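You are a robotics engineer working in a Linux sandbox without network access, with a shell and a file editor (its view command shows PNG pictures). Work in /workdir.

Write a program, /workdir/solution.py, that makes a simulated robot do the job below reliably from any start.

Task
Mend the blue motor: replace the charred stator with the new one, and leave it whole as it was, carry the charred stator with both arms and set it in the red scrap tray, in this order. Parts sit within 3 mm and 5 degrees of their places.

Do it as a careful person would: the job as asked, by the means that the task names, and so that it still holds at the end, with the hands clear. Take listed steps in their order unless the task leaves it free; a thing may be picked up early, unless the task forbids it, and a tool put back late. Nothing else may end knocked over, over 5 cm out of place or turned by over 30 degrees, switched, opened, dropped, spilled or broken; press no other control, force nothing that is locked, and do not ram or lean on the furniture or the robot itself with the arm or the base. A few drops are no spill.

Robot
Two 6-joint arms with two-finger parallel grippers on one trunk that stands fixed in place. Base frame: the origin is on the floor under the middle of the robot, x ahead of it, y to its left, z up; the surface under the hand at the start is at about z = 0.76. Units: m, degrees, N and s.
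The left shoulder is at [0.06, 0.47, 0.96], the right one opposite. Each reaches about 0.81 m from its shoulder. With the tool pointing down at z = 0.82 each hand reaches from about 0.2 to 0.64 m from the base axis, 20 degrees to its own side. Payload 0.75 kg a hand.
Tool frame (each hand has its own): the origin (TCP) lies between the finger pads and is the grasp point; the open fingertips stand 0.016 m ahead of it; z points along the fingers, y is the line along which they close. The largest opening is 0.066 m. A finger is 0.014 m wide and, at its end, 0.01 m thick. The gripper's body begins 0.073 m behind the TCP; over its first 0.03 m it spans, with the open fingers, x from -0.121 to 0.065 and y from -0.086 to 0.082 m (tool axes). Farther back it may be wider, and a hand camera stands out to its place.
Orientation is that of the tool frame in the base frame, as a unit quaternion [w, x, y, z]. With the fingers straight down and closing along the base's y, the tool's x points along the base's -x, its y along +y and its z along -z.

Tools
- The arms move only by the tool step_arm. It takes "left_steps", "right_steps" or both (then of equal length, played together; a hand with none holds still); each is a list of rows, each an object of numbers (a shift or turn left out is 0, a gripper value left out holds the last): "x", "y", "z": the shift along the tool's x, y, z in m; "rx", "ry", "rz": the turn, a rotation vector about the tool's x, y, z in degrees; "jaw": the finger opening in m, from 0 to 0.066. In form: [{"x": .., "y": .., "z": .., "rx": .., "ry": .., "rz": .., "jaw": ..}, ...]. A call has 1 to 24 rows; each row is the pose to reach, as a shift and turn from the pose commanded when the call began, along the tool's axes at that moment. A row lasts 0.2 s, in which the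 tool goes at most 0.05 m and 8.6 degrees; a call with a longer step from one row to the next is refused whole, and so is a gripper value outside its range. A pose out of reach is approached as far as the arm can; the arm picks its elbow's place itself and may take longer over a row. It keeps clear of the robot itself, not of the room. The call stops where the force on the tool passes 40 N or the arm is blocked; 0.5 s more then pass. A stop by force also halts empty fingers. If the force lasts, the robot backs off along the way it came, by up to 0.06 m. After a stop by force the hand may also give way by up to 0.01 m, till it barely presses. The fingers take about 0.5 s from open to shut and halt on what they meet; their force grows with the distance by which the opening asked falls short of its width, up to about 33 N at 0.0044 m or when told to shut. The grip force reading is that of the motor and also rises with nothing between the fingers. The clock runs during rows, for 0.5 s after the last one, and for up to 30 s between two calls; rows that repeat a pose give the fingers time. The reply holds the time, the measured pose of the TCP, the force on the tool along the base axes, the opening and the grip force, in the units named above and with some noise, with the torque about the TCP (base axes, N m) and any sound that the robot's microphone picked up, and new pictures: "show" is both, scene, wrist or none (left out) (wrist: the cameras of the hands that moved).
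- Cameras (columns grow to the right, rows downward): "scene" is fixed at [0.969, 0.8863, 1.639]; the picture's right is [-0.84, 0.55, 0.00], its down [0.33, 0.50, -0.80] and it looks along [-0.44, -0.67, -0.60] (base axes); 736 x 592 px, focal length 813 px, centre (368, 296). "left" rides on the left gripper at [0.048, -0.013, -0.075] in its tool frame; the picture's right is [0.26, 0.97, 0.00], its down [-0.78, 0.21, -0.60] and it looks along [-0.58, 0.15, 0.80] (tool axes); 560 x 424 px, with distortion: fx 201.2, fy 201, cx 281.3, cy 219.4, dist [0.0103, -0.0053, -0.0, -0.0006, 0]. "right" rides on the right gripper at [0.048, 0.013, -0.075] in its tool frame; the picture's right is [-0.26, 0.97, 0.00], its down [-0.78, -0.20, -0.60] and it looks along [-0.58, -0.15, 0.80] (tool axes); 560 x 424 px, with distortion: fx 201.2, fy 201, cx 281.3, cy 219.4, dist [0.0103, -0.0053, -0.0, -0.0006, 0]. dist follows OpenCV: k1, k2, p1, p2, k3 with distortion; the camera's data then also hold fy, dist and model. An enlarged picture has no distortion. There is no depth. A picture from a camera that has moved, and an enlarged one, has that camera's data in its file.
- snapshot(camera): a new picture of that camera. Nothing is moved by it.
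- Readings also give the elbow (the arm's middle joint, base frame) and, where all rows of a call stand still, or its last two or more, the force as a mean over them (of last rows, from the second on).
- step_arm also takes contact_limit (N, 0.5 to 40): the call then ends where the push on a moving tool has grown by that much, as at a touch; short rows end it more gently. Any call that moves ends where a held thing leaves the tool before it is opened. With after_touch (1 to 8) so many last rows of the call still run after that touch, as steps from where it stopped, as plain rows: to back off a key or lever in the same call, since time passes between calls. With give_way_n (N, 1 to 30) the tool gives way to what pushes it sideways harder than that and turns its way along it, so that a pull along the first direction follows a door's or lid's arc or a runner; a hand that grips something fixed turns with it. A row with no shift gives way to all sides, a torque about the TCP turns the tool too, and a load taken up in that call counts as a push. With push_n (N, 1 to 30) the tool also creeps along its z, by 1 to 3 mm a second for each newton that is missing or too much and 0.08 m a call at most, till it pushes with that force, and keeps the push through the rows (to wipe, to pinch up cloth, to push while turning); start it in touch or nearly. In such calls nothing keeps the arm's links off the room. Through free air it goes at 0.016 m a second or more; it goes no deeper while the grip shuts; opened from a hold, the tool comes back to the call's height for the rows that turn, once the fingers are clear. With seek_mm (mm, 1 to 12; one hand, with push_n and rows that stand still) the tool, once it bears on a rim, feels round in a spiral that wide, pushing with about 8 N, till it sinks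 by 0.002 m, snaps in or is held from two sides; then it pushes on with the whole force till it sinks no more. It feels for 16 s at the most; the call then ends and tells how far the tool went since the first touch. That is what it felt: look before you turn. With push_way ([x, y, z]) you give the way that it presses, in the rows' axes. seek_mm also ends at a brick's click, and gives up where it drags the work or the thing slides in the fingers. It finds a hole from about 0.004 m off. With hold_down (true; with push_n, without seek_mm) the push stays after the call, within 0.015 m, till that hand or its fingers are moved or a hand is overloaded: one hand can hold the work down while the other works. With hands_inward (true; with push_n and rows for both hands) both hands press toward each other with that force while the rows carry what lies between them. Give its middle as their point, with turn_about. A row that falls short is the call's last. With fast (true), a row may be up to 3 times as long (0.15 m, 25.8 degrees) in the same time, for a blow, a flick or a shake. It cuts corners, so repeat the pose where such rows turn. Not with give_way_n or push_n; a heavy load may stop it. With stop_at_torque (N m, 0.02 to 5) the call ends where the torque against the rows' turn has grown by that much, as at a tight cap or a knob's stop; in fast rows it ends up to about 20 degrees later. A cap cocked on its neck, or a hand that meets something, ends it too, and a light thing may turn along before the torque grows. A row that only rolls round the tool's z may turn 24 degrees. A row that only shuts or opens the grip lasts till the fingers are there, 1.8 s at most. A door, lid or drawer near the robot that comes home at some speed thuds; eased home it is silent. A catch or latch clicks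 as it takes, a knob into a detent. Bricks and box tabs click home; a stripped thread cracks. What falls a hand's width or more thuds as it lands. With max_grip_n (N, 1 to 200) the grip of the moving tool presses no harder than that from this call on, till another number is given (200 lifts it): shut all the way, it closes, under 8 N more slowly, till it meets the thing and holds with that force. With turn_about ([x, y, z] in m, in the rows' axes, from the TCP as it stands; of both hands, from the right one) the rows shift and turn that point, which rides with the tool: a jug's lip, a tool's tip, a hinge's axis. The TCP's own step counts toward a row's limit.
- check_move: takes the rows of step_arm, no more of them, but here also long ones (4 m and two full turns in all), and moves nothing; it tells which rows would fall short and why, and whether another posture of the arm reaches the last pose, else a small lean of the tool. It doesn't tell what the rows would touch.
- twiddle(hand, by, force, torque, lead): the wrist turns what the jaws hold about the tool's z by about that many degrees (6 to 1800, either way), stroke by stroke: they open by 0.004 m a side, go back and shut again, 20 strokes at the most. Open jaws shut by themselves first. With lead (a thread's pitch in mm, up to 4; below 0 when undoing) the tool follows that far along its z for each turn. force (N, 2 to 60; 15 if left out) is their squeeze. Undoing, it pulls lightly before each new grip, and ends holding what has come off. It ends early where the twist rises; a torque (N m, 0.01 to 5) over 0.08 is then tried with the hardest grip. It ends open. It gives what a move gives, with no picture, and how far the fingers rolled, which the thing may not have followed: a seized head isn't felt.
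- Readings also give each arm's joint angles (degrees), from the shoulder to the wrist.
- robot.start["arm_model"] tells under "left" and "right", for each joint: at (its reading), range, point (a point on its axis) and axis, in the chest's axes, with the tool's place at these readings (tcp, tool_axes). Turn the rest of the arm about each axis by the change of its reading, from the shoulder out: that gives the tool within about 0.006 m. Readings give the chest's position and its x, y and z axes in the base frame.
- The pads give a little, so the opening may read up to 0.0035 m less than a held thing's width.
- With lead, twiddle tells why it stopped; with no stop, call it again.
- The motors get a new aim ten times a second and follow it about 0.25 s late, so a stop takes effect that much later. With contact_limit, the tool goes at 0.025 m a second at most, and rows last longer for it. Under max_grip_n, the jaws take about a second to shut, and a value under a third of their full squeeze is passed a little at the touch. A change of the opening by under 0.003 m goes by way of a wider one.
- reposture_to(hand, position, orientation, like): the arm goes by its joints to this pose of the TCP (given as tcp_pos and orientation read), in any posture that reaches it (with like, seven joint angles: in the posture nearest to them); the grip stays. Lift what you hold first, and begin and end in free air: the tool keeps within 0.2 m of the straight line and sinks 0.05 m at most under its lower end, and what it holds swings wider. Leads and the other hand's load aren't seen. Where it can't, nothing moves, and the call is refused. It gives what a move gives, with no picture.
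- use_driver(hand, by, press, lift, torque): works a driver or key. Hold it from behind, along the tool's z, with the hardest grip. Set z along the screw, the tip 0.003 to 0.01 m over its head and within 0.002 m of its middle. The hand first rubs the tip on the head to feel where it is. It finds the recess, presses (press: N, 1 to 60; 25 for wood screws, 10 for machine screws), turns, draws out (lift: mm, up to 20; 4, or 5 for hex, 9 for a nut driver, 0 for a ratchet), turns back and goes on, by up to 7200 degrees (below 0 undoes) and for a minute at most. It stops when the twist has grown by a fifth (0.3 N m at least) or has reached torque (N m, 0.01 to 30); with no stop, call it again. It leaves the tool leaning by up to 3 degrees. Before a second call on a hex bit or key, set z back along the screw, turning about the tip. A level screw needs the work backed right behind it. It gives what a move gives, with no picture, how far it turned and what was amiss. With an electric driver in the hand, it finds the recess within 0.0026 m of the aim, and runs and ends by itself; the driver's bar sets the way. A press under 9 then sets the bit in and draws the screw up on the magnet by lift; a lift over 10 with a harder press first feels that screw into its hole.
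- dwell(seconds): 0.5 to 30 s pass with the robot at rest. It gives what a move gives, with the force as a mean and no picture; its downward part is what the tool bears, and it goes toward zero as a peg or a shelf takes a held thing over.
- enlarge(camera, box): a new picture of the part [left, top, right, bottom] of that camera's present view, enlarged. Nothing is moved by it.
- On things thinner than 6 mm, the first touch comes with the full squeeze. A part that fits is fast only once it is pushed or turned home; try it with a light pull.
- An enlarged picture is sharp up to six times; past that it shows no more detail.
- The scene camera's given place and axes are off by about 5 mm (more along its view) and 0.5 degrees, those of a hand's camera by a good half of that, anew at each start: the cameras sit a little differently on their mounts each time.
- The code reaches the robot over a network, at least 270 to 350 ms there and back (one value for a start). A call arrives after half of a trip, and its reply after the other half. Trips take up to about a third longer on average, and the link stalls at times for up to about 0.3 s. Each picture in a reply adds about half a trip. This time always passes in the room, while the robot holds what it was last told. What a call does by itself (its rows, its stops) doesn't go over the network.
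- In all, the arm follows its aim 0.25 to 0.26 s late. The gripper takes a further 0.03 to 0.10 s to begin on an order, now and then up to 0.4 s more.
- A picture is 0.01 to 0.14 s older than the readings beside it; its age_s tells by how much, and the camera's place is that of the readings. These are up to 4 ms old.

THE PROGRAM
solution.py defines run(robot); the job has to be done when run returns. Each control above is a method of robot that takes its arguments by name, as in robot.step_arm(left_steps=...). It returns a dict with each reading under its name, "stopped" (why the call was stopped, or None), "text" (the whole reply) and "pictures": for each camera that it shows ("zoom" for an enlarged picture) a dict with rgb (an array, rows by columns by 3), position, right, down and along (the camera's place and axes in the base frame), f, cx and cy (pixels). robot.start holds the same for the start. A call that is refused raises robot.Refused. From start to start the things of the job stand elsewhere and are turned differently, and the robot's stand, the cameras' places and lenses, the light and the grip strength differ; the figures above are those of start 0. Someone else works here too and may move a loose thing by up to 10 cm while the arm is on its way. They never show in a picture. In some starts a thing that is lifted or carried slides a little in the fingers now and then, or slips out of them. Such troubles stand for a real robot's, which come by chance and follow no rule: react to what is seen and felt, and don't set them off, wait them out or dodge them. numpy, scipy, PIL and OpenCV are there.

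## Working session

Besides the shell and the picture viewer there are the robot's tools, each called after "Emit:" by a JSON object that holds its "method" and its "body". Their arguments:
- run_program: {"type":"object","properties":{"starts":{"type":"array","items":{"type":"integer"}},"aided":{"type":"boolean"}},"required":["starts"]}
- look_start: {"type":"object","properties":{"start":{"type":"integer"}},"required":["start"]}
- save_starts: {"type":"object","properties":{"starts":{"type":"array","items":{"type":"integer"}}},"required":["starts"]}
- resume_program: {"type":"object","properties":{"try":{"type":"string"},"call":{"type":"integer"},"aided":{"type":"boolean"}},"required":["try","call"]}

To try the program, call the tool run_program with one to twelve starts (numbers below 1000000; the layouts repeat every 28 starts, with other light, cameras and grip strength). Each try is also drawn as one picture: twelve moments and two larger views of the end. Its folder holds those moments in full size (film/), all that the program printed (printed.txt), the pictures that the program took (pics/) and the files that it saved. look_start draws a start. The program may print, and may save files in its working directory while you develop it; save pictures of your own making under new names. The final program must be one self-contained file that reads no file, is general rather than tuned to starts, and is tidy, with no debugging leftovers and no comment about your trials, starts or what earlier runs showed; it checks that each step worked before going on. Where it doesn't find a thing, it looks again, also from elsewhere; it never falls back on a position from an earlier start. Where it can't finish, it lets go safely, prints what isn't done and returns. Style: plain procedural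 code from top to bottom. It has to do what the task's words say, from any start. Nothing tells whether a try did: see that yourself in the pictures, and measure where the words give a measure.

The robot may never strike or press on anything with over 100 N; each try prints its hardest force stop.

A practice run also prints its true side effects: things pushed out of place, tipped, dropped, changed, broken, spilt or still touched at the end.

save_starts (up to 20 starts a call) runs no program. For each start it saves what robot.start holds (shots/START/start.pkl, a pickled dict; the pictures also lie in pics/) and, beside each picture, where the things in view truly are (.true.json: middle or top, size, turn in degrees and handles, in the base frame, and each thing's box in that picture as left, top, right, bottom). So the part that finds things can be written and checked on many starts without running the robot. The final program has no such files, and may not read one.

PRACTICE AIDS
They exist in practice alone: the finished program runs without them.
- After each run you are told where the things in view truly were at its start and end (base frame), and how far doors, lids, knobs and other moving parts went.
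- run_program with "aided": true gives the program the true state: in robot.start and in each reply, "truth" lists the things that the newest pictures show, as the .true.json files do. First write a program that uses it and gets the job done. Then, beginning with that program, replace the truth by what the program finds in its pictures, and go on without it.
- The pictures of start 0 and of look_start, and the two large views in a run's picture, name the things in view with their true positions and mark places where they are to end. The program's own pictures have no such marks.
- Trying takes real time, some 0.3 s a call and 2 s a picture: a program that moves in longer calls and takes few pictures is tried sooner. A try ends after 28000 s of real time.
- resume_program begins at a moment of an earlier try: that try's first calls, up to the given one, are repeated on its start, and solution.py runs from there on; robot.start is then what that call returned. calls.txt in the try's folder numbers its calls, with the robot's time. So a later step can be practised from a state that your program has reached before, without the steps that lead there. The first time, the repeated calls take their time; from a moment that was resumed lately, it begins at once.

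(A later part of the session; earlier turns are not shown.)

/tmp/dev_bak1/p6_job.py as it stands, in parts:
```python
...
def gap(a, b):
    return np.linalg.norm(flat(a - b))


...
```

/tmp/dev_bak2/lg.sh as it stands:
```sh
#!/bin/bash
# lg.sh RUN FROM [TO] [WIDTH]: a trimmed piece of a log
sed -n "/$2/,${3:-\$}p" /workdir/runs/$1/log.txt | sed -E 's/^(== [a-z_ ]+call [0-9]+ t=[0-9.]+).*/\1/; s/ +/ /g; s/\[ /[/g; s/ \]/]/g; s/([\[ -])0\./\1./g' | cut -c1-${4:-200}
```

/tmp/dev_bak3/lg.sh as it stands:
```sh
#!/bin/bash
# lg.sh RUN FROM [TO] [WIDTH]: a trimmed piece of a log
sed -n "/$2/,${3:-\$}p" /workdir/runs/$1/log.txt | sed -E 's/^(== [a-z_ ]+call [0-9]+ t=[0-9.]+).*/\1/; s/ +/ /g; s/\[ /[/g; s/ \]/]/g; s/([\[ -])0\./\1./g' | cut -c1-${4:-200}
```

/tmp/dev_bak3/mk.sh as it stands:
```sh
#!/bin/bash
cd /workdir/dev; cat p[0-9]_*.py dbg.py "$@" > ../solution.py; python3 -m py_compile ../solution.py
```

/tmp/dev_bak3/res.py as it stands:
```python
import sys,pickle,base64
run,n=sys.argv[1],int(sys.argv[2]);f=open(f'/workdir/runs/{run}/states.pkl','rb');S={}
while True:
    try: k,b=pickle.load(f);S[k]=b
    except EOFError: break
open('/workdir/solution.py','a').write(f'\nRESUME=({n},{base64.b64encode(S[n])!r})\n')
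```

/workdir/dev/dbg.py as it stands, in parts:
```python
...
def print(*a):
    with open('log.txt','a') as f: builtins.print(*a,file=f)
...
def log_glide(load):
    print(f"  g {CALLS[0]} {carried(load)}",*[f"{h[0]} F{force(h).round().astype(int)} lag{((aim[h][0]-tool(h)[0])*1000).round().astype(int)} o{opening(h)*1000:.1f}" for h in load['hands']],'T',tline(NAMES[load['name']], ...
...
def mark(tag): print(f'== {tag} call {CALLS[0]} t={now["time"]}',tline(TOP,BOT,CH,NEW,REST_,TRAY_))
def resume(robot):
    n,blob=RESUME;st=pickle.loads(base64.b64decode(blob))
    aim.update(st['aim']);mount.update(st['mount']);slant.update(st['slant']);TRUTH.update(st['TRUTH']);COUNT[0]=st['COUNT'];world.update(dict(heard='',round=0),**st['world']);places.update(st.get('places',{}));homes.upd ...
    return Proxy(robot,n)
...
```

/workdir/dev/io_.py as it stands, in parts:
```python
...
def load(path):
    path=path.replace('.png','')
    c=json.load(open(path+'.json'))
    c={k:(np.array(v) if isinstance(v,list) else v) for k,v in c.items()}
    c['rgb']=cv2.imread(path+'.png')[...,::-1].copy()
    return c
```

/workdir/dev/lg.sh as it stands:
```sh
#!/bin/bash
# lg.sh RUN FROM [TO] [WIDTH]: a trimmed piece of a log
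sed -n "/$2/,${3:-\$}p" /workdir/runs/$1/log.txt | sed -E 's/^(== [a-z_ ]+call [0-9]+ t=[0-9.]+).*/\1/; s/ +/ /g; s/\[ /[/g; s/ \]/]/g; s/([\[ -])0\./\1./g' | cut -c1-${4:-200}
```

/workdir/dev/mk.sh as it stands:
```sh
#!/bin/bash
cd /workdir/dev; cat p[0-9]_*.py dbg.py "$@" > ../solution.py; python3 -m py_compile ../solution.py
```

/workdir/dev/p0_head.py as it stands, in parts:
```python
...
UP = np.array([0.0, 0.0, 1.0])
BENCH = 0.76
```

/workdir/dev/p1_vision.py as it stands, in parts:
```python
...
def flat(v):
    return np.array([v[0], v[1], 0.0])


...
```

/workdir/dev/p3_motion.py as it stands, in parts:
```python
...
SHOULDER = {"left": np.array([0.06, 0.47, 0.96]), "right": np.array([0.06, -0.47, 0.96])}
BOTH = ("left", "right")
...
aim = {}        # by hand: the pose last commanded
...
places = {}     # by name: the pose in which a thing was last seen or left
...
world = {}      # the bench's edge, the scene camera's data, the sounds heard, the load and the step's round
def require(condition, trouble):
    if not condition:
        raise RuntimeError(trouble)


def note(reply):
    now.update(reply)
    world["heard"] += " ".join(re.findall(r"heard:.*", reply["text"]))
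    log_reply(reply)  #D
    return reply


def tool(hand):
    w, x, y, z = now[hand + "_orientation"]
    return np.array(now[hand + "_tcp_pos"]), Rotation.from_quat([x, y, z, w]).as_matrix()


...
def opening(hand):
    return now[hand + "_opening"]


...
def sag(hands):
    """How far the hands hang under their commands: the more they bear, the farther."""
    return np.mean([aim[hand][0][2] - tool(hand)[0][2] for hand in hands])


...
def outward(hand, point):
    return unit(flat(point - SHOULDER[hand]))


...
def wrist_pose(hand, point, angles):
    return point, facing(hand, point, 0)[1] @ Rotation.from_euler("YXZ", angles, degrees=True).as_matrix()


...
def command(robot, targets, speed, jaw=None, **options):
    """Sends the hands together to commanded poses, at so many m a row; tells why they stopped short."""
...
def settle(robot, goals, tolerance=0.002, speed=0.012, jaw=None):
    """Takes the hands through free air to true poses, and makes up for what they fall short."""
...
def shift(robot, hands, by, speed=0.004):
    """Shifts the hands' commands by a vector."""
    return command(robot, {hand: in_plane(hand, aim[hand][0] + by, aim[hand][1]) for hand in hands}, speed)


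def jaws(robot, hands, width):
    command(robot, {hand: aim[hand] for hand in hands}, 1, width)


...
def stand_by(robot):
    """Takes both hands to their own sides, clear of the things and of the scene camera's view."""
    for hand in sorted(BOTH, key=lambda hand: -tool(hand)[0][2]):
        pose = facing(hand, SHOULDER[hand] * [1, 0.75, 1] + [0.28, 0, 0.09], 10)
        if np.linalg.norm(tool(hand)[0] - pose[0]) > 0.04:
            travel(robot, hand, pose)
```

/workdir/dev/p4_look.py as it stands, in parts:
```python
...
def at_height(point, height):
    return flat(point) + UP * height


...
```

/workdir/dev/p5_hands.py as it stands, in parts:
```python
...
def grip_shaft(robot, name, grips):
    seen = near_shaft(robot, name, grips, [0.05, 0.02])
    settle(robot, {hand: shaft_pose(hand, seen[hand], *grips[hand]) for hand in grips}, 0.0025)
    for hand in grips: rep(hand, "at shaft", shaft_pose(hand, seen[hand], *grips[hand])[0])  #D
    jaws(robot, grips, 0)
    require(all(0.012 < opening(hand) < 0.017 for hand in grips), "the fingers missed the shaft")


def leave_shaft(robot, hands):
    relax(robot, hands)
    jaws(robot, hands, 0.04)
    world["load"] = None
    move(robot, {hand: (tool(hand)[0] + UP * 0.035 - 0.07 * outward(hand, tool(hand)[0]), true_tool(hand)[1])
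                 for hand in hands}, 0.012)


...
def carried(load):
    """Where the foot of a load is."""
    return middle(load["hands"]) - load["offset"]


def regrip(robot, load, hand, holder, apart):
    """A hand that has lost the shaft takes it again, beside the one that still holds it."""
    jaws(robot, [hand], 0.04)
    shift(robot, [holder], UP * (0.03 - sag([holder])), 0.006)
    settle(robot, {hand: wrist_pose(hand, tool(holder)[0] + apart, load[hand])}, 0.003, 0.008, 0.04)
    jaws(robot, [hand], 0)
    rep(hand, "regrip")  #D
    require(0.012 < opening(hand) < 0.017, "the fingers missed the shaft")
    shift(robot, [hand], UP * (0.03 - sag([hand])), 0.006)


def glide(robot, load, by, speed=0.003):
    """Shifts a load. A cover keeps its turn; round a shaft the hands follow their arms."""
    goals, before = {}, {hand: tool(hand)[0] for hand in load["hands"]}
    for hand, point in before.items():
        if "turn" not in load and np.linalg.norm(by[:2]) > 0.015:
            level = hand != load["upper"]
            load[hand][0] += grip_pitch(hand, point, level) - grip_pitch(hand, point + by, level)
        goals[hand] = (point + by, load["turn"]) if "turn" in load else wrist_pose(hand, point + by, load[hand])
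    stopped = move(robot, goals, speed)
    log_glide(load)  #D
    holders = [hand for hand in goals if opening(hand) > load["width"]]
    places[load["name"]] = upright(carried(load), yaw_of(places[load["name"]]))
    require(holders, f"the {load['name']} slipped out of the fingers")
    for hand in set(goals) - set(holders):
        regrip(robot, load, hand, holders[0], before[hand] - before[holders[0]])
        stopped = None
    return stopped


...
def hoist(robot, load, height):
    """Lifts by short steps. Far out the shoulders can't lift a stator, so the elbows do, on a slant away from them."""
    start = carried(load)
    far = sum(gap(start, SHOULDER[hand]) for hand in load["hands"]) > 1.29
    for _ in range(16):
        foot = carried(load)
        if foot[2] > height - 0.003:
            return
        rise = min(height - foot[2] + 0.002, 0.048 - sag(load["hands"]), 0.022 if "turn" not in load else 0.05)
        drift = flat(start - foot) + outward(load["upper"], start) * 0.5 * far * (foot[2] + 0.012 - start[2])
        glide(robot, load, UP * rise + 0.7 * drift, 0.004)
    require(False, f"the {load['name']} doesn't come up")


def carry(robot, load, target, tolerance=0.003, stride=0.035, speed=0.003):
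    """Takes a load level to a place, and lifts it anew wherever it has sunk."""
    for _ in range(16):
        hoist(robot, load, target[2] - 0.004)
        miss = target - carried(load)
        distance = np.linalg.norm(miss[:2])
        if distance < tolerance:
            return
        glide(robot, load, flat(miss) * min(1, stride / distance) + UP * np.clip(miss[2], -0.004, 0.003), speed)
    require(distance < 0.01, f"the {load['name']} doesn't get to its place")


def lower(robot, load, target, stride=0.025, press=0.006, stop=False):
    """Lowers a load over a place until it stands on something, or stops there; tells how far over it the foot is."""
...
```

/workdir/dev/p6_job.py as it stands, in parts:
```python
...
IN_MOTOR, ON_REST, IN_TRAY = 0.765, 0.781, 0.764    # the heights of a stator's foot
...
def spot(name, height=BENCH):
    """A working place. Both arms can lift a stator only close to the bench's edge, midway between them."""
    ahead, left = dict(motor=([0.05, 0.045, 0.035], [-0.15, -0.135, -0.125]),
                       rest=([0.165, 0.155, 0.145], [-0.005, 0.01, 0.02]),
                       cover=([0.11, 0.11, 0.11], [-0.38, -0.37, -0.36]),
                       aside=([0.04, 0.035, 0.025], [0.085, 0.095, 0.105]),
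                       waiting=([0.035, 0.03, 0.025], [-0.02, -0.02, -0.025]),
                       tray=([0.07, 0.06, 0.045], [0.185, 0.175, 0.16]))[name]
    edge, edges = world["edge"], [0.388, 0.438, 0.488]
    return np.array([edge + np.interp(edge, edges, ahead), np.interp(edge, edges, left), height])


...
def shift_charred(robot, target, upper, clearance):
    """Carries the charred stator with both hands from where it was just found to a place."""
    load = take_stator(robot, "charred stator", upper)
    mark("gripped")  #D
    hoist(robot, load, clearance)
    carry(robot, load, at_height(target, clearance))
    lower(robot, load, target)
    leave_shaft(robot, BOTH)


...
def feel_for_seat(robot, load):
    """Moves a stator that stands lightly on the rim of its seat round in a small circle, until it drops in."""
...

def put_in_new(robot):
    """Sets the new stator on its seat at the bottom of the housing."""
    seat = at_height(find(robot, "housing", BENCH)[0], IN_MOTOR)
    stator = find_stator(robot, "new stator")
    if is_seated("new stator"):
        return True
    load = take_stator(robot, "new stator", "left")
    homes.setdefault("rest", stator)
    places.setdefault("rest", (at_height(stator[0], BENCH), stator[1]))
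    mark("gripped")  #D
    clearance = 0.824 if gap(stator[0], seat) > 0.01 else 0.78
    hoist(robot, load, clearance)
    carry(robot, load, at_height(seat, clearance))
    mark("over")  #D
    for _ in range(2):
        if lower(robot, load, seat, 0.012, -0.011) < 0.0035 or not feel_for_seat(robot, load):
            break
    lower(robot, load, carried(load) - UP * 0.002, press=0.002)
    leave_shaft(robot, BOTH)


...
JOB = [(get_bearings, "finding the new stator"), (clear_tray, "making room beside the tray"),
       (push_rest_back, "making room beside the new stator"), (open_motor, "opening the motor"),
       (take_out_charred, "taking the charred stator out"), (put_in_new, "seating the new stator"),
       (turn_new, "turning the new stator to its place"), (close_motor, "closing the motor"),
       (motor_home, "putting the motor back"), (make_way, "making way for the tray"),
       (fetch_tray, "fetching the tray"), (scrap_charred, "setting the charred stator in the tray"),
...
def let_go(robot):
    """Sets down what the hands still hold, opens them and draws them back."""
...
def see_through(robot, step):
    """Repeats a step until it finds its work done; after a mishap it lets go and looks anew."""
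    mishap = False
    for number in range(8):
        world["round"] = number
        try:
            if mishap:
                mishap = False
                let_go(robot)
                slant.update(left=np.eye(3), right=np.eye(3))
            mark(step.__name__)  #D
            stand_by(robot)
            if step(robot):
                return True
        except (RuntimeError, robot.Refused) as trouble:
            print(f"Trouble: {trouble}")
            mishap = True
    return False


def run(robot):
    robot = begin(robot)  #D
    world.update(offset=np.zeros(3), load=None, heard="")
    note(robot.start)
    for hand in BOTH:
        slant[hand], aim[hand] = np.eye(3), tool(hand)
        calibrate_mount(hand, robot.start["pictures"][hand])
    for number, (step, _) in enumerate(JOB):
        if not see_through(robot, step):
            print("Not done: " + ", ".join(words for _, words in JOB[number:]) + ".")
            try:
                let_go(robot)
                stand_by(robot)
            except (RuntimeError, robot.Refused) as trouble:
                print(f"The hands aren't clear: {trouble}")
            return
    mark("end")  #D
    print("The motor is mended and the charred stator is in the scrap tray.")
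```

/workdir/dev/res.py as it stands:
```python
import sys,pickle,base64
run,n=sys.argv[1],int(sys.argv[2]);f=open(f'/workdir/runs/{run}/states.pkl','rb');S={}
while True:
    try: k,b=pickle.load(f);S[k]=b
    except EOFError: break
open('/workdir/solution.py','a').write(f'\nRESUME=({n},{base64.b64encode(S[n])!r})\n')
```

View /workdir/dev/m1.png

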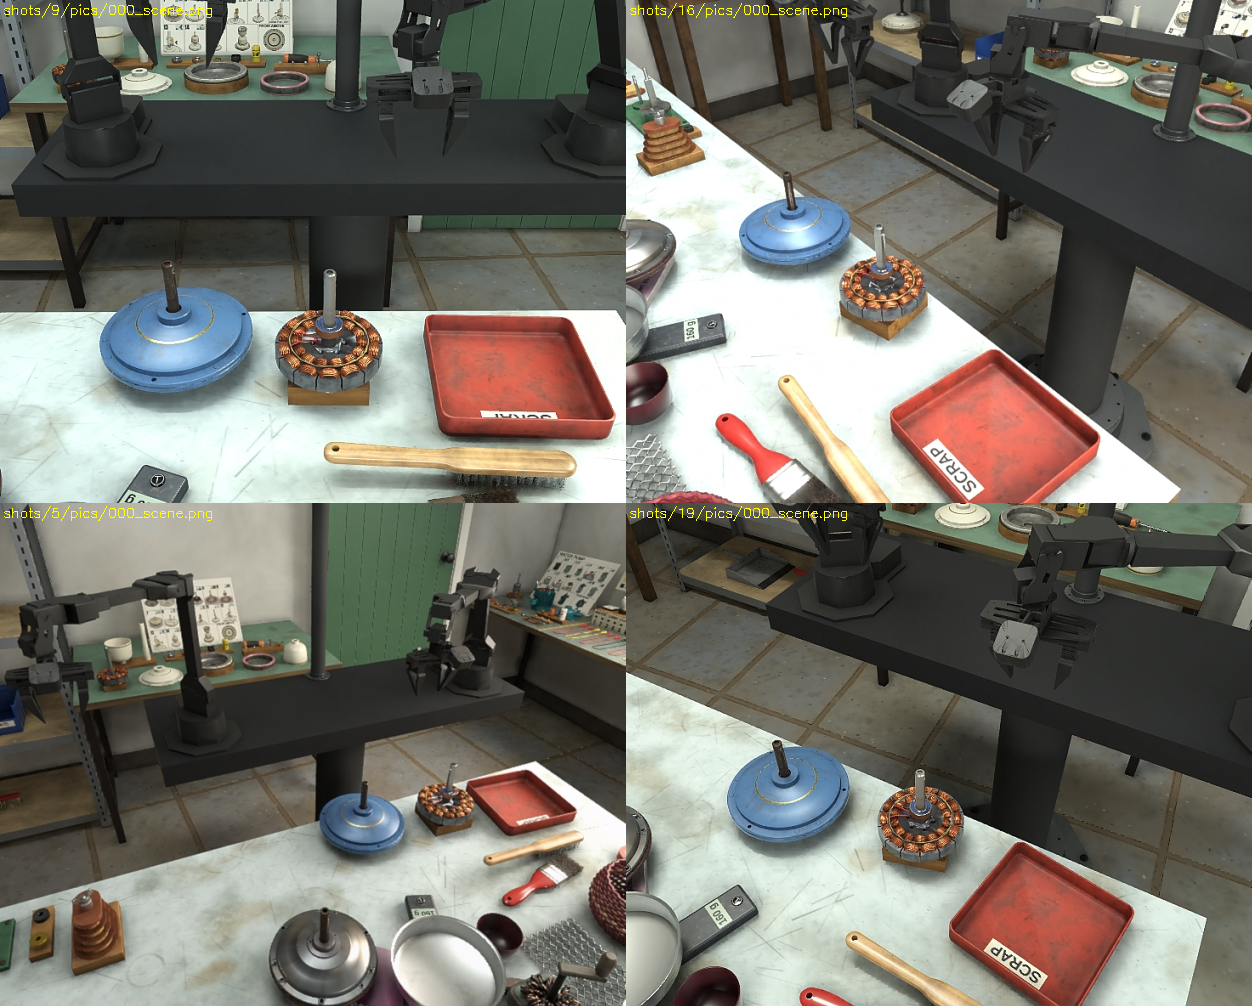

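```bash
cd /workdir; python3 - <<'E'
def sub(f,a,b):
    s=open(f).read(); assert s.count(a)==1,(f,a,s.count(a)); open(f,'w').write(s.replace(a,b))
h='dev/p5_hands.py'
sub(h,'''    start = carried(load)
    far = sum(gap(start, SHOULDER[hand]) for hand in load["hands"]) > 1.29
''','''    start, far = carried(load), stretch(load) > 1.29
''')
sub(h,'''def regrip(''','''def stretch(load):
    """How far out the arms that hold a load are, taken together."""
    return sum(gap(carried(load), SHOULDER[hand]) for hand in load["hands"])


def regrip(''')
sub(h,'''    """Takes a load level to a place, and lifts it anew wherever it has sunk."""
    for _ in range(16):
        hoist(robot, load, target[2] - 0.004)
        miss = target - carried(load)
        distance = np.linalg.norm(miss[:2])
        if distance < tolerance:
            return
        glide(robot, load, flat(miss) * min(1, stride / distance) + UP * np.clip(miss[2], -0.004, 0.003), speed)
''','''    """Takes a load level to a place. Far out it sinks if both arms fold, so the upper hand's arm keeps opening."""
    for _ in range(16):
        hoist(robot, load, target[2] - 0.004)
        miss, away = target - carried(load), outward(load["upper"], carried(load))
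        distance = np.linalg.norm(miss[:2])
        if distance < tolerance:
            return
        by = flat(miss) * min(1, stride / distance)
        if stretch(load) > 1.36 and distance > 0.09:
            by += away * max(0, 0.003 - by @ away)
        glide(robot, load, by + UP * np.clip(miss[2], -0.004, 0.003), speed)
''')
sub(h,'''    require(holders, f"the {load['name']} slipped out of the fingers")
''','''    require(holders, f"the {load['name']} slipped out of the fingers")
    require("out of reach" not in str(stopped), f"the arms don't reach that far with the {load['name']}")
''')
j='dev/p6_job.py'
sub(j,'''def put_in_new(robot):''','''def draw_near(robot, load):
    """Drags the rest, by the stator on it, as near as the housing and the charred stator allow."""
    start = carried(load)
    points = [start + [x, y, 0] for x in np.arange(-0.04, 0, 0.002) for y in (0, -0.005, 0.005, -0.01, 0.01)]
    target = next((point for point in points if gap(point, places["housing"][0]) > 0.163
                   and gap(point, places["charred stator"][0]) > 0.142), start)
    print("draw near", start, target)  #D
    for _ in range(4):
        if carried(load)[0] < target[0] + 0.004:
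            break
        glide(robot, load, 0.7 * flat(target - carried(load)) + UP * (0.024 - sag(BOTH)))


def put_in_new(robot):''')
sub(j,'''    places.setdefault("rest", (at_height(stator[0], BENCH), stator[1]))
    mark("gripped")  #D
''','''    mark("gripped")  #D
    if "rest" not in places:
        draw_near(robot, load)
        places["rest"] = at_height(carried(load), BENCH), stator[1]
''')
E
cat > dev/e19.py <<'E'
def fake_slip(robot,load):
    h=load['upper'];o=[x for x in BOTH if x!=h][0];before={x:tool(x)[0] for x in BOTH}
    jaws(robot,[h],0.03);command(robot,{h:(aim[h][0]+UP*0.005,aim[h][1])},0.01);jaws(robot,[h],0)
    command(robot,{x:tool(x) for x in BOTH},0.03);note(robot.dwell(seconds=1.0));log_glide(load)
    regrip(robot,load,h,o,before[h]-before[o]);log_glide(load)
def run(robot):
    robot=resume(robot);load=world['load'];seat=at_height(places['housing'][0],IN_MOTOR)
    draw_near(robot,load);start=carried(load)
    hoist(robot,load,0.824);carry(robot,load,at_height(0.4*start+0.6*seat,0.824),0.01);mark('mid')
    fake_slip(robot,load)
    carry(robot,load,at_height(seat,0.824));mark('over')
    for _ in range(2):
        if lower(robot, load, seat, 0.012, -0.011) < 0.0035 or not feel_for_seat(robot, load): break
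    lower(robot, load, carried(load) - UP * 0.002, press=0.002)
    leave_shaft(robot, BOTH)
    for step in (put_in_new,turn_new): see_through(robot,step)
    mark('end')
E
dev/mk.sh e19.py; python3 dev/res.py 039_start44 187
```

```text
(no output)
```

Emit:
{"method": "resume_program", "body": {"try": "039_start44", "call": 187, "aided": true}}

```text
start 44: the program ran to its end; ended at 462 s after 99 calls; force stops 0; side effects: none; picture: runs/041_start44/film.png
truly, at the start (base frame, m): blue fan bottom cover middle [0.585, -0.268, 0.778], turned -109.0 degrees; new stator middle [0.571, -0.017, 0.853], turned -76.0 degrees; blue fan top cover middle [0.585, -0.268, 0.818], turned -109.0 degrees; charred stator middle [0.585, -0.268, 0.837], turned -109.0 degrees; scrap top [0.616, 0.275, 0.764], turned -92.0 degrees; stator rest middle [0.571, -0.017, 0.775], turned -76.0 degrees; red scrap tray middle [0.616, 0.275, 0.777], turned -92.0 degrees
truly, at the end (base frame, m): blue fan bottom cover middle [0.532, -0.121, 0.778], turned -111.0 degrees; new stator middle [0.532, -0.121, 0.837], turned -111.0 degrees; blue fan rotor ring middle [0.532, -0.121, 0.793], turned -111.0 degrees; blue fan top cover middle [0.604, -0.355, 0.782], turned -114.0 degrees; charred stator middle [0.512, 0.112, 0.832], turned -95.0 degrees; scrap top [0.615, 0.298, 0.764], turned -93.0 degrees; stator rest middle [0.634, 0.018, 0.775], turned -71.0 degrees; tare key middle [0.804, -0.142, 0.781], slid to -0.0 (shut 0.0, open 0.002); red scrap tray middle [0.615, 0.298, 0.777], turned -93.0 degrees; wire scale middle [0.894, -0.175, 0.777], turned 70.0 degrees; grey fan top cover middle [0.858, -0.378, 0.833], turned 130.0 degrees; grey fan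 stator middle [0.858, -0.378, 0.853], turned 130.0 degrees; fan canopy middle [0.935, -0.067, 0.785], turned 90.0 degrees; wire brush middle [0.785, 0.17, 0.78], turned 87.0 degrees; grey fan bottom cover middle [0.858, -0.378, 0.794], turned 130.0 degrees; paint brush middle [0.85, 0.13, 0.768], turned 98.0 degrees
truly, parts that move: tare key slides from 0 (shut) to 2 (open) mm: -0 at the start, -0 to -0 on the way, -0 at the end; turn counter turns from 0 (shut) to 360 (open) degrees: 0 at the start, 0 to 0 on the way, 0 at the end
```

```bash
cd /workdir; dev/lg.sh 041_start44 "draw" "" 200 | grep -v "^ V" | sed -E 's/ \| bott \[([^]]*) [.0-9]*\] y-?[0-9]+/ b \1/; s/T new //' | head -60
```

```text
draw near [.6402 .0125 .7811] [.6202 .0075 .7811]
 g 188 [.6289 .008 .7814] l F[12 -10 0] lag[2 1 24] o14.5 r F[17 10 -3] lag[-12 17 24] o14.4 [.639 .011 .7815] y-74 t3 b .524 -.121 t0
 g 189 [.6227 .0074 .7814] l F[12 -11 -1] lag[2 1 24] o14.6 r F[15 9 -4] lag[-12 17 24] o14.5 [.633 .011 .7815] y-74 t3 b .524 -.121 t0
 g 190 [.6189 .0093 .7831] l F[-9 5 -10] lag[7 -3 44] o14.5 r F[13 9 -10] lag[-3 12 44] o14.4 [.627 .012 .7825] y-74 t1 b .524 -.121 t0
 g 191 [.6247 .0055 .7921] l F[-14 12 -7] lag[8 -4 38] o14.5 r F[6 2 -5] lag[-2 12 40] o14.3 [.632 .009 .7915] y-76 t1 b .524 -.121 t0
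 g 192 [.6304 .001 .7998] l F[-15 13 -9] lag[7 -3 40] o14.5 r F[3 -1 -5] lag[-3 13 41] o14.3 [.638 .004 .7985] y-76 t1 b .524 -.121 t0
 g 193 [.6338 -.0019 .8071] l F[-17 14 -9] lag[7 -3 40] o14.5 r F[3 2 -6] lag[-4 14 41] o14.3 [.642 .001 .8065] y-76 t0 b .524 -.121 t0
 g 194 [.6371 -.0033 .8139] l F[-16 14 -11] lag[6 -4 40] o14.5 r F[2 -1 -5] lag[-5 13 42] o14.3 [.645 -.001 .8125] y-76 t0 b .524 -.121 t0
 g 195 [.6394 -.0053 .8205] l F[-18 15 -10] lag[5 -4 41] o14.5 r F[3 1 -6] lag[-5 13 42] o14.3 [.648 -.003 .8195] y-77 t0 b .524 -.121 t0
 g 196 [.6424 -.0082 .8263] l F[-18 13 -10] lag[4 -3 40] o14.5 r F[7 2 -7] lag[-5 13 42] o14.3 [.651 -.006 .8255] y-77 t0 b .524 -.121 t0
 g 197 [.6241 -.0368 .8275] l F[-18 16 -9] lag[3 -4 37] o14.5 r F[13 8 -8] lag[-6 14 38] o14.3 [.632 -.034 .8265] y-78 t1 b .524 -.121 t0
 g 198 [.5944 -.0575 .7973] l F[14 -14 -10] lag[2 -2 63] o14.5 r F[24 15 -20] lag[-7 17 66] o14.3 [.602 -.055 .7955] y-80 t1 b .524 -.121 t0
 g 199 [.5965 -.064 .8029] l F[10 -10 -4] lag[4 2 42] o14.6 r F[10 2 -12] lag[-6 21 43] o14.3 [.605 -.061 .8015] y-82 t1 b .524 -.122 t0
 g 200 [.5971 -.0606 .8101] l F[-14 13 -9] lag[6 -1 40] o14.6 r F[2 -2 -9] lag[-4 17 42] o14.4 [.605 -.057 .8085] y-82 t1 b .524 -.122 t0
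 g 201 [.6025 -.0634 .8191] l F[-18 18 -8] lag[4 -3 38] o14.5 r F[2 -1 -8] lag[-4 16 40] o14.4 [.61 -.061 .8175] y-82 t1 b .524 -.122 t0
 g 202 [.5727 -.0736 .8072] l F[20 -20 -4] lag[0 -1 52] o14.5 r F[18 9 -18] lag[-9 18 55] o14.4 [.58 -.071 .8055] y-84 t0 b .524 -.122 t0
 g 203 [.5732 -.0754 .8129] l F[-10 10 -8] lag[3 -2 41] o14.5 r F[12 4 -11] lag[-7 17 43] o14.4 [.581 -.072 .8115] y-85 t1 b .524 -.122 t0
 g 204 [.576 -.0777 .824] l F[-17 18 -9] lag[4 -3 36] o14.6 r F[6 -1 -9] lag[-5 16 38] o14.4 [.583 -.074 .8225] y-85 t2 b .524 -.122 t0
 g 205 [.5676 -.0749 .8135] l F[13 -14 -5] lag[0 -2 46] o14.5 r F[11 5 -17] lag[-8 18 49] o14.4 [.574 -.073 .8115] y-85 t1 b .524 -.122 t0
 g 206 [.5691 -.0765 .8216] l F[-8 9 -6] lag[2 -3 39] o14.5 r F[9 3 -13] lag[-7 16 41] o14.4 [.576 -.074 .8195] y-85 t1 b .524 -.122 t0
== mid call 206 t=344.1
 g 211 [.5627 -.0706 .8166] l F[1 -1 3] lag[1 -1 8] o0.0 r F[-1 0 2] lag[2 2 13] o14.4 [.561 -.062 .8055] y-83 t1 b .524 -.121 t1
regrip l t=360.1 p=[.5505 -.0554 .9407] a=[-56 1 0] F=[0 -1 1] o=0.0147 lag=[4 -1 36] w=22
 g 219 [.5528 -.0654 .8075] l F[5 -6 0] lag[4 -1 30] o14.7 r F[5 3 -7] lag[4 3 30] o14.4 [.559 -.063 .8055] y-83 t1 b .524 -.122 t0
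 g 220 [.5544 -.0686 .8184] l F[-4 4 -4] lag[4 0 27] o14.3 r F[5 4 -11] lag[6 2 39] o14.4 [.56 -.065 .8105] y-84 t0 b .524 -.122 t0
 g 221 [.5395 -.0986 .8224] l F[-12 13 -6] lag[4 -1 26] o14.4 r F[8 6 -13] lag[5 1 38] o14.4 [.546 -.095 .8145] y-85 t1 b .524 -.122 t0
 g 222 [.5262 -.1258 .8246] l F[-13 16 -5] lag[3 -2 26] o14.4 r F[7 5 -15] lag[5 1 38] o14.4 [.532 -.122 .8165] y-86 t1 b .524 -.122 t0
== over call 222 t=369.7
 g 223 [.5273 -.1292 .8268] l F[1 -3 2] lag[2 0 12] o14.4 r F[2 0 -6] lag[4 4 23] o14.4 [.534 -.125 .8185] y-87 t1 b .524 -.122 t0
 g 224 [.5259 -.1281 .8167] l F[-2 2 1] lag[2 1 10] o14.4 r F[-2 -2 -6] lag[4 4 21] o14.4 [.532 -.124 .8085] y-87 t1 b .524 -.122 t0
 g 225 [.524 -.1271 .8027] l F[-1 -1 3] lag[4 1 12] o14.4 r F[-3 -2 -5] lag[7 5 24] o14.4 [.529 -.123 .7945] y-86 t1 b .524 -.122 t0
 g 226 [.5238 -.1279 .791] l F[0 -1 2] lag[5 2 11] o14.4 r F[-5 -2 -5] lag[8 6 23] o14.4 [.529 -.124 .7825] y-86 t1 b .525 -.122 t0
 g 227 [.5248 -.1273 .7801] l F[4 -3 3] lag[6 3 10] o14.4 r F[-8 -5 -1] lag[8 6 22] o14.4 [.53 -.123 .7725] y-86 t1 b .526 -.122 t0
 g 228 [.5307 -.1253 .7798] l F[-10 12 7] lag[1 1 -1] o14.4 r F[-10 -7 6] lag[3 5 10] o14.4 [.535 -.121 .7715] y-87 t1 b .532 -.121 t0
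 g 229 [.5383 -.1255 .7797] l F[-12 14 6] lag[1 1 -1] o14.4 r F[-10 -7 5] lag[3 5 10] o14.4 [.543 -.121 .7725] y-87 t1 b .539 -.121 t0
 g 230 [.5376 -.1224 .7796] l F[8 -11 7] lag[0 3 -1] o14.4 r F[-10 -8 4] lag[1 8 11] o14.4 [.543 -.119 .7715] y-87 t1 b .539 -.12 t0
 g 231 [.5352 -.1186 .7794] l F[10 -11 7] lag[-3 1 -1] o14.4 r F[-1 -3 0] lag[-2 7 11] o14.4 [.541 -.117 .7715] y-87 t3 b .539 -.12 t0
 g 232 [.5295 -.1217 .7783] l F[9 -10 7] lag[-1 2 0] o14.6 r F[5 2 -1] lag[-4 7 12] o14.5 [.537 -.118 .7705] y-88 t3 b .539 -.12 t0
 g 233 [.5228 -.1248 .773] l F[-7 7 2] lag[3 0 6] o14.6 r F[6 4 -4] lag[1 4 17] o14.4 [.53 -.121 .7655] y-88 t2 b .533 -.121 t0
 g 235 [.5275 -.1254 .7724] l F[-8 9 6] lag[2 0 1] o14.5 r F[-4 -4 1] lag[3 4 11] o14.4 [.533 -.121 .7645] y-87 t1 b .533 -.121 t0
 g 236 [.5345 -.1252 .7725] l F[-9 12 6] lag[2 0 1] o14.6 r F[-10 -7 5] lag[6 4 11] o14.4 [.537 -.121 .7655] y-87 t3 b .533 -.121 t0
 g 237 [.5345 -.1222 .7725] l F[8 -10 8] lag[0 2 1] o14.6 r F[-9 -8 4] lag[3 7 11] o14.4 [.537 -.119 .7655] y-87 t4 b .533 -.121 t0
 g 238 [.5322 -.1191 .7725] l F[10 -11 7] lag[-3 1 1] o14.7 r F[-1 -4 2] lag[-1 7 11] o14.4 [.536 -.117 .7655] y-87 t3 b .533 -.121 t0
 g 239 [.5268 -.1212 .772] l F[10 -12 6] lag[-2 1 1] o14.5 r F[5 1 -2] lag[-2 7 11] o14.4 [.533 -.118 .7655] y-87 t2 b .533 -.12 t0
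 g 240 [.5231 -.1242 .7721] l F[-7 9 5] lag[0 -1 1] o14.5 r F[10 6 -4] lag[-2 3 11] o14.4 [.53 -.12 .7655] y-88 t2 b .532 -.121 t0
 g 241 [.5247 -.1287 .7722] l F[-8 9 5] lag[0 -1 1] o14.6 r F[8 6 -4] lag[0 2 11] o14.4 [.531 -.123 .7655] y-88 t2 b .532 -.121 t0
 g 242 [.527 -.1312 .7722] l F[-10 13 6] lag[3 -1 1] o14.6 r F[0 1 -1] lag[4 1 11] o14.4 [.532 -.125 .7655] y-89 t3 b .532 -.121 t0
 g 243 [.5319 -.1303 .7723] l F[-11 13 6] lag[2 1 1] o14.6 r F[-7 -4 2] lag[6 3 11] o14.5 [.535 -.124 .7655] y-89 t4 b .532 -.121 t0
 g 244 [.5359 -.1261 .7722] l F[8 -8 8] lag[0 1 1] o14.7 r F[-9 -6 4] lag[5 5 11] o14.4 [.538 -.122 .7655] y-89 t5 b .532 -.121 t0
 g 246 [.534 -.1245 .7717] l F[-8 9 7] lag[-2 0 -4] o14.7 r F[-6 -6 5] lag[1 3 5] o14.4 [.537 -.121 .7655] y-88 t4 b .532 -.121 t0
 g 247 [.5349 -.1245 .7716] l F[-4 6 10] lag[-3 -1 -10] o14.9 r F[-9 -6 10] lag[1 3 -1] o14.4 [.537 -.121 .7655] y-88 t4 b .532 -.121 t0
== put_in_new call 250 t=412.6
 FOUND housing [.5342 -.1252 .76] y-111.0 t0.1 T bott [.532 -.121 .76] y-111 t0
 FOUND new stator [.5346 -.1251 .765] y-87.9 t0.0 [.532 -.121 .7645] y-88 t0
== turn_new call 256 t=422.1
 FOUND housing [.5343 -.1252 .76] y-111.0 t0.1 T bott [.532 -.121 .76] y-111 t0
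 FOUND new stator [.5346 -.1251 .765] y-88.0 t0.0 [.532 -.121 .7645] y-88 t0
twist .5 13.012432 23.299770227690516 2.5106248259544373 [-. . -.005]
 [.532 -.121 .7645] y-88 t0 b .532 -.121 t0
twist .5 4.287049 9.091104922517559 2.7071089148521423 [. . -.005]
```

```bash
cd /workdir; python3 - <<'E'
def sub(f,a,b):
    s=open(f).read(); assert s.count(a)==1,(f,a,s.count(a)); open(f,'w').write(s.replace(a,b))
h='dev/p5_hands.py'
sub(h,"distance > 0.09:","distance > 0.05:")
sub(h,"def regrip(robot, load, hand, holder, apart):","def regrip(robot, load, hand, holder, before):")
sub(h,'''    settle(robot, {hand: wrist_pose(hand, tool(holder)[0] + apart, load[hand])}, 0.003, 0.008, 0.04)
''','''    point = tool(holder)[0] + before[hand] - before[holder]
    settle(robot, {hand: wrist_pose(hand, point, load[hand])}, 0.003, 0.008, 0.04)
''')
sub(h,'''"the fingers missed the shaft")
    shift(robot, [hand], UP * (0.03''','''"the fingers missed the shaft")
    load["offset"] += (tool(hand)[0] - point) / 2
    shift(robot, [hand], UP * (0.03''')
sub(h,"holders[0], before[hand] - before[holders[0]])","holders[0], before)")
j='dev/p6_job.py'
sub(j,"aside=([0.04, 0.035, 0.025], [0.085, 0.095, 0.105])","aside=([0.04, 0.035, 0.025], [0.085, 0.105, 0.115])")
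sub(j,"rest=([0.165, 0.155, 0.145], [-0.005, 0.01, 0.02])","rest=([0.165, 0.15, 0.14], [-0.005, 0.012, 0.022])")
sub(j,'''    for number, (step, _) in enumerate(JOB):
        if not see_through(robot, step):
            print("Not done: " + ", ".join(words for _, words in JOB[number:]) + ".")
            try:
                let_go(robot)
                stand_by(robot)
            except (RuntimeError, robot.Refused) as trouble:
                print(f"The hands aren't clear: {trouble}")
            return
    mark("end")  #D
    print("The motor is mended and the charred stator is in the scrap tray.")
''','''    undone, halted = [], False
    for step, words in JOB:
        if halted or not see_through(robot, step):
            undone.append(words)
            halted = halted or step not in (turn_new, tray_home)
    try:
        let_go(robot)
        stand_by(robot)
    except (RuntimeError, robot.Refused) as trouble:
        undone.append(f"taking the hands clear ({trouble})")
    mark("end")  #D
    print(f"Not done: {', '.join(undone)}." if undone else "The motor is mended and the charred stator is in the tray.")
''')
sub(j,'''    mishap = False
    for number in range(8):
        world["round"] = number
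        try:
            if mishap:
                mishap = False
''','''    for number in range(8):
        world["round"] = number
        try:
            if world.pop("mishap", False):
''')
sub(j,'''            mishap = True
''','''            world["mishap"] = True
''')
E
sed -n '/^def let_go/,$p' dev/p6_job.py; dev/mk.sh e0.py
```

```text
def let_go(robot):
    """Sets down what the hands still hold, opens them and draws them back."""
    load, world["load"] = world["load"], None
    if load and any(opening(hand) > load["width"] for hand in load["hands"]):
        lower(robot, dict(load, width=-1), at_height(carried(load), BENCH), 0.012)
    low = [hand for hand in BOTH if tool(hand)[0][2] < CRUISE - 0.04]
    if low:
        relax(robot, low)
        for hand in low:
            jaws(robot, [hand], min(opening(hand) + 0.02, OPEN))
        move(robot, {hand: (tool(hand)[0] + UP * 0.03 - 0.06 * tool(hand)[1][:, 2], true_tool(hand)[1])
                     for hand in low}, 0.012)


def see_through(robot, step):
    """Repeats a step until it finds its work done; after a mishap it lets go and looks anew."""
    for number in range(8):
        world["round"] = number
        try:
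            if world.pop("mishap", False):
                let_go(robot)
                slant.update(left=np.eye(3), right=np.eye(3))
            mark(step.__name__)  #D
            stand_by(robot)
            if step(robot):
                return True
        except (RuntimeError, robot.Refused) as trouble:
            print(f"Trouble: {trouble}")
            world["mishap"] = True
    return False


def run(robot):
    robot = begin(robot)  #D
    world.update(offset=np.zeros(3), load=None, heard="")
    note(robot.start)
    for hand in BOTH:
        slant[hand], aim[hand] = np.eye(3), tool(hand)
        calibrate_mount(hand, robot.start["pictures"][hand])
    undone, halted = [], False
    for step, words in JOB:
        if halted or not see_through(robot, step):
            undone.append(words)
            halted = halted or step not in (turn_new, tray_home)
    try:
        let_go(robot)
        stand_by(robot)
    except (RuntimeError, robot.Refused) as trouble:
        undone.append(f"taking the hands clear ({trouble})")
    mark("end")  #D
    print(f"Not done: {', '.join(undone)}." if undone else "The motor is mended and the charred stator is in the tray.")
```

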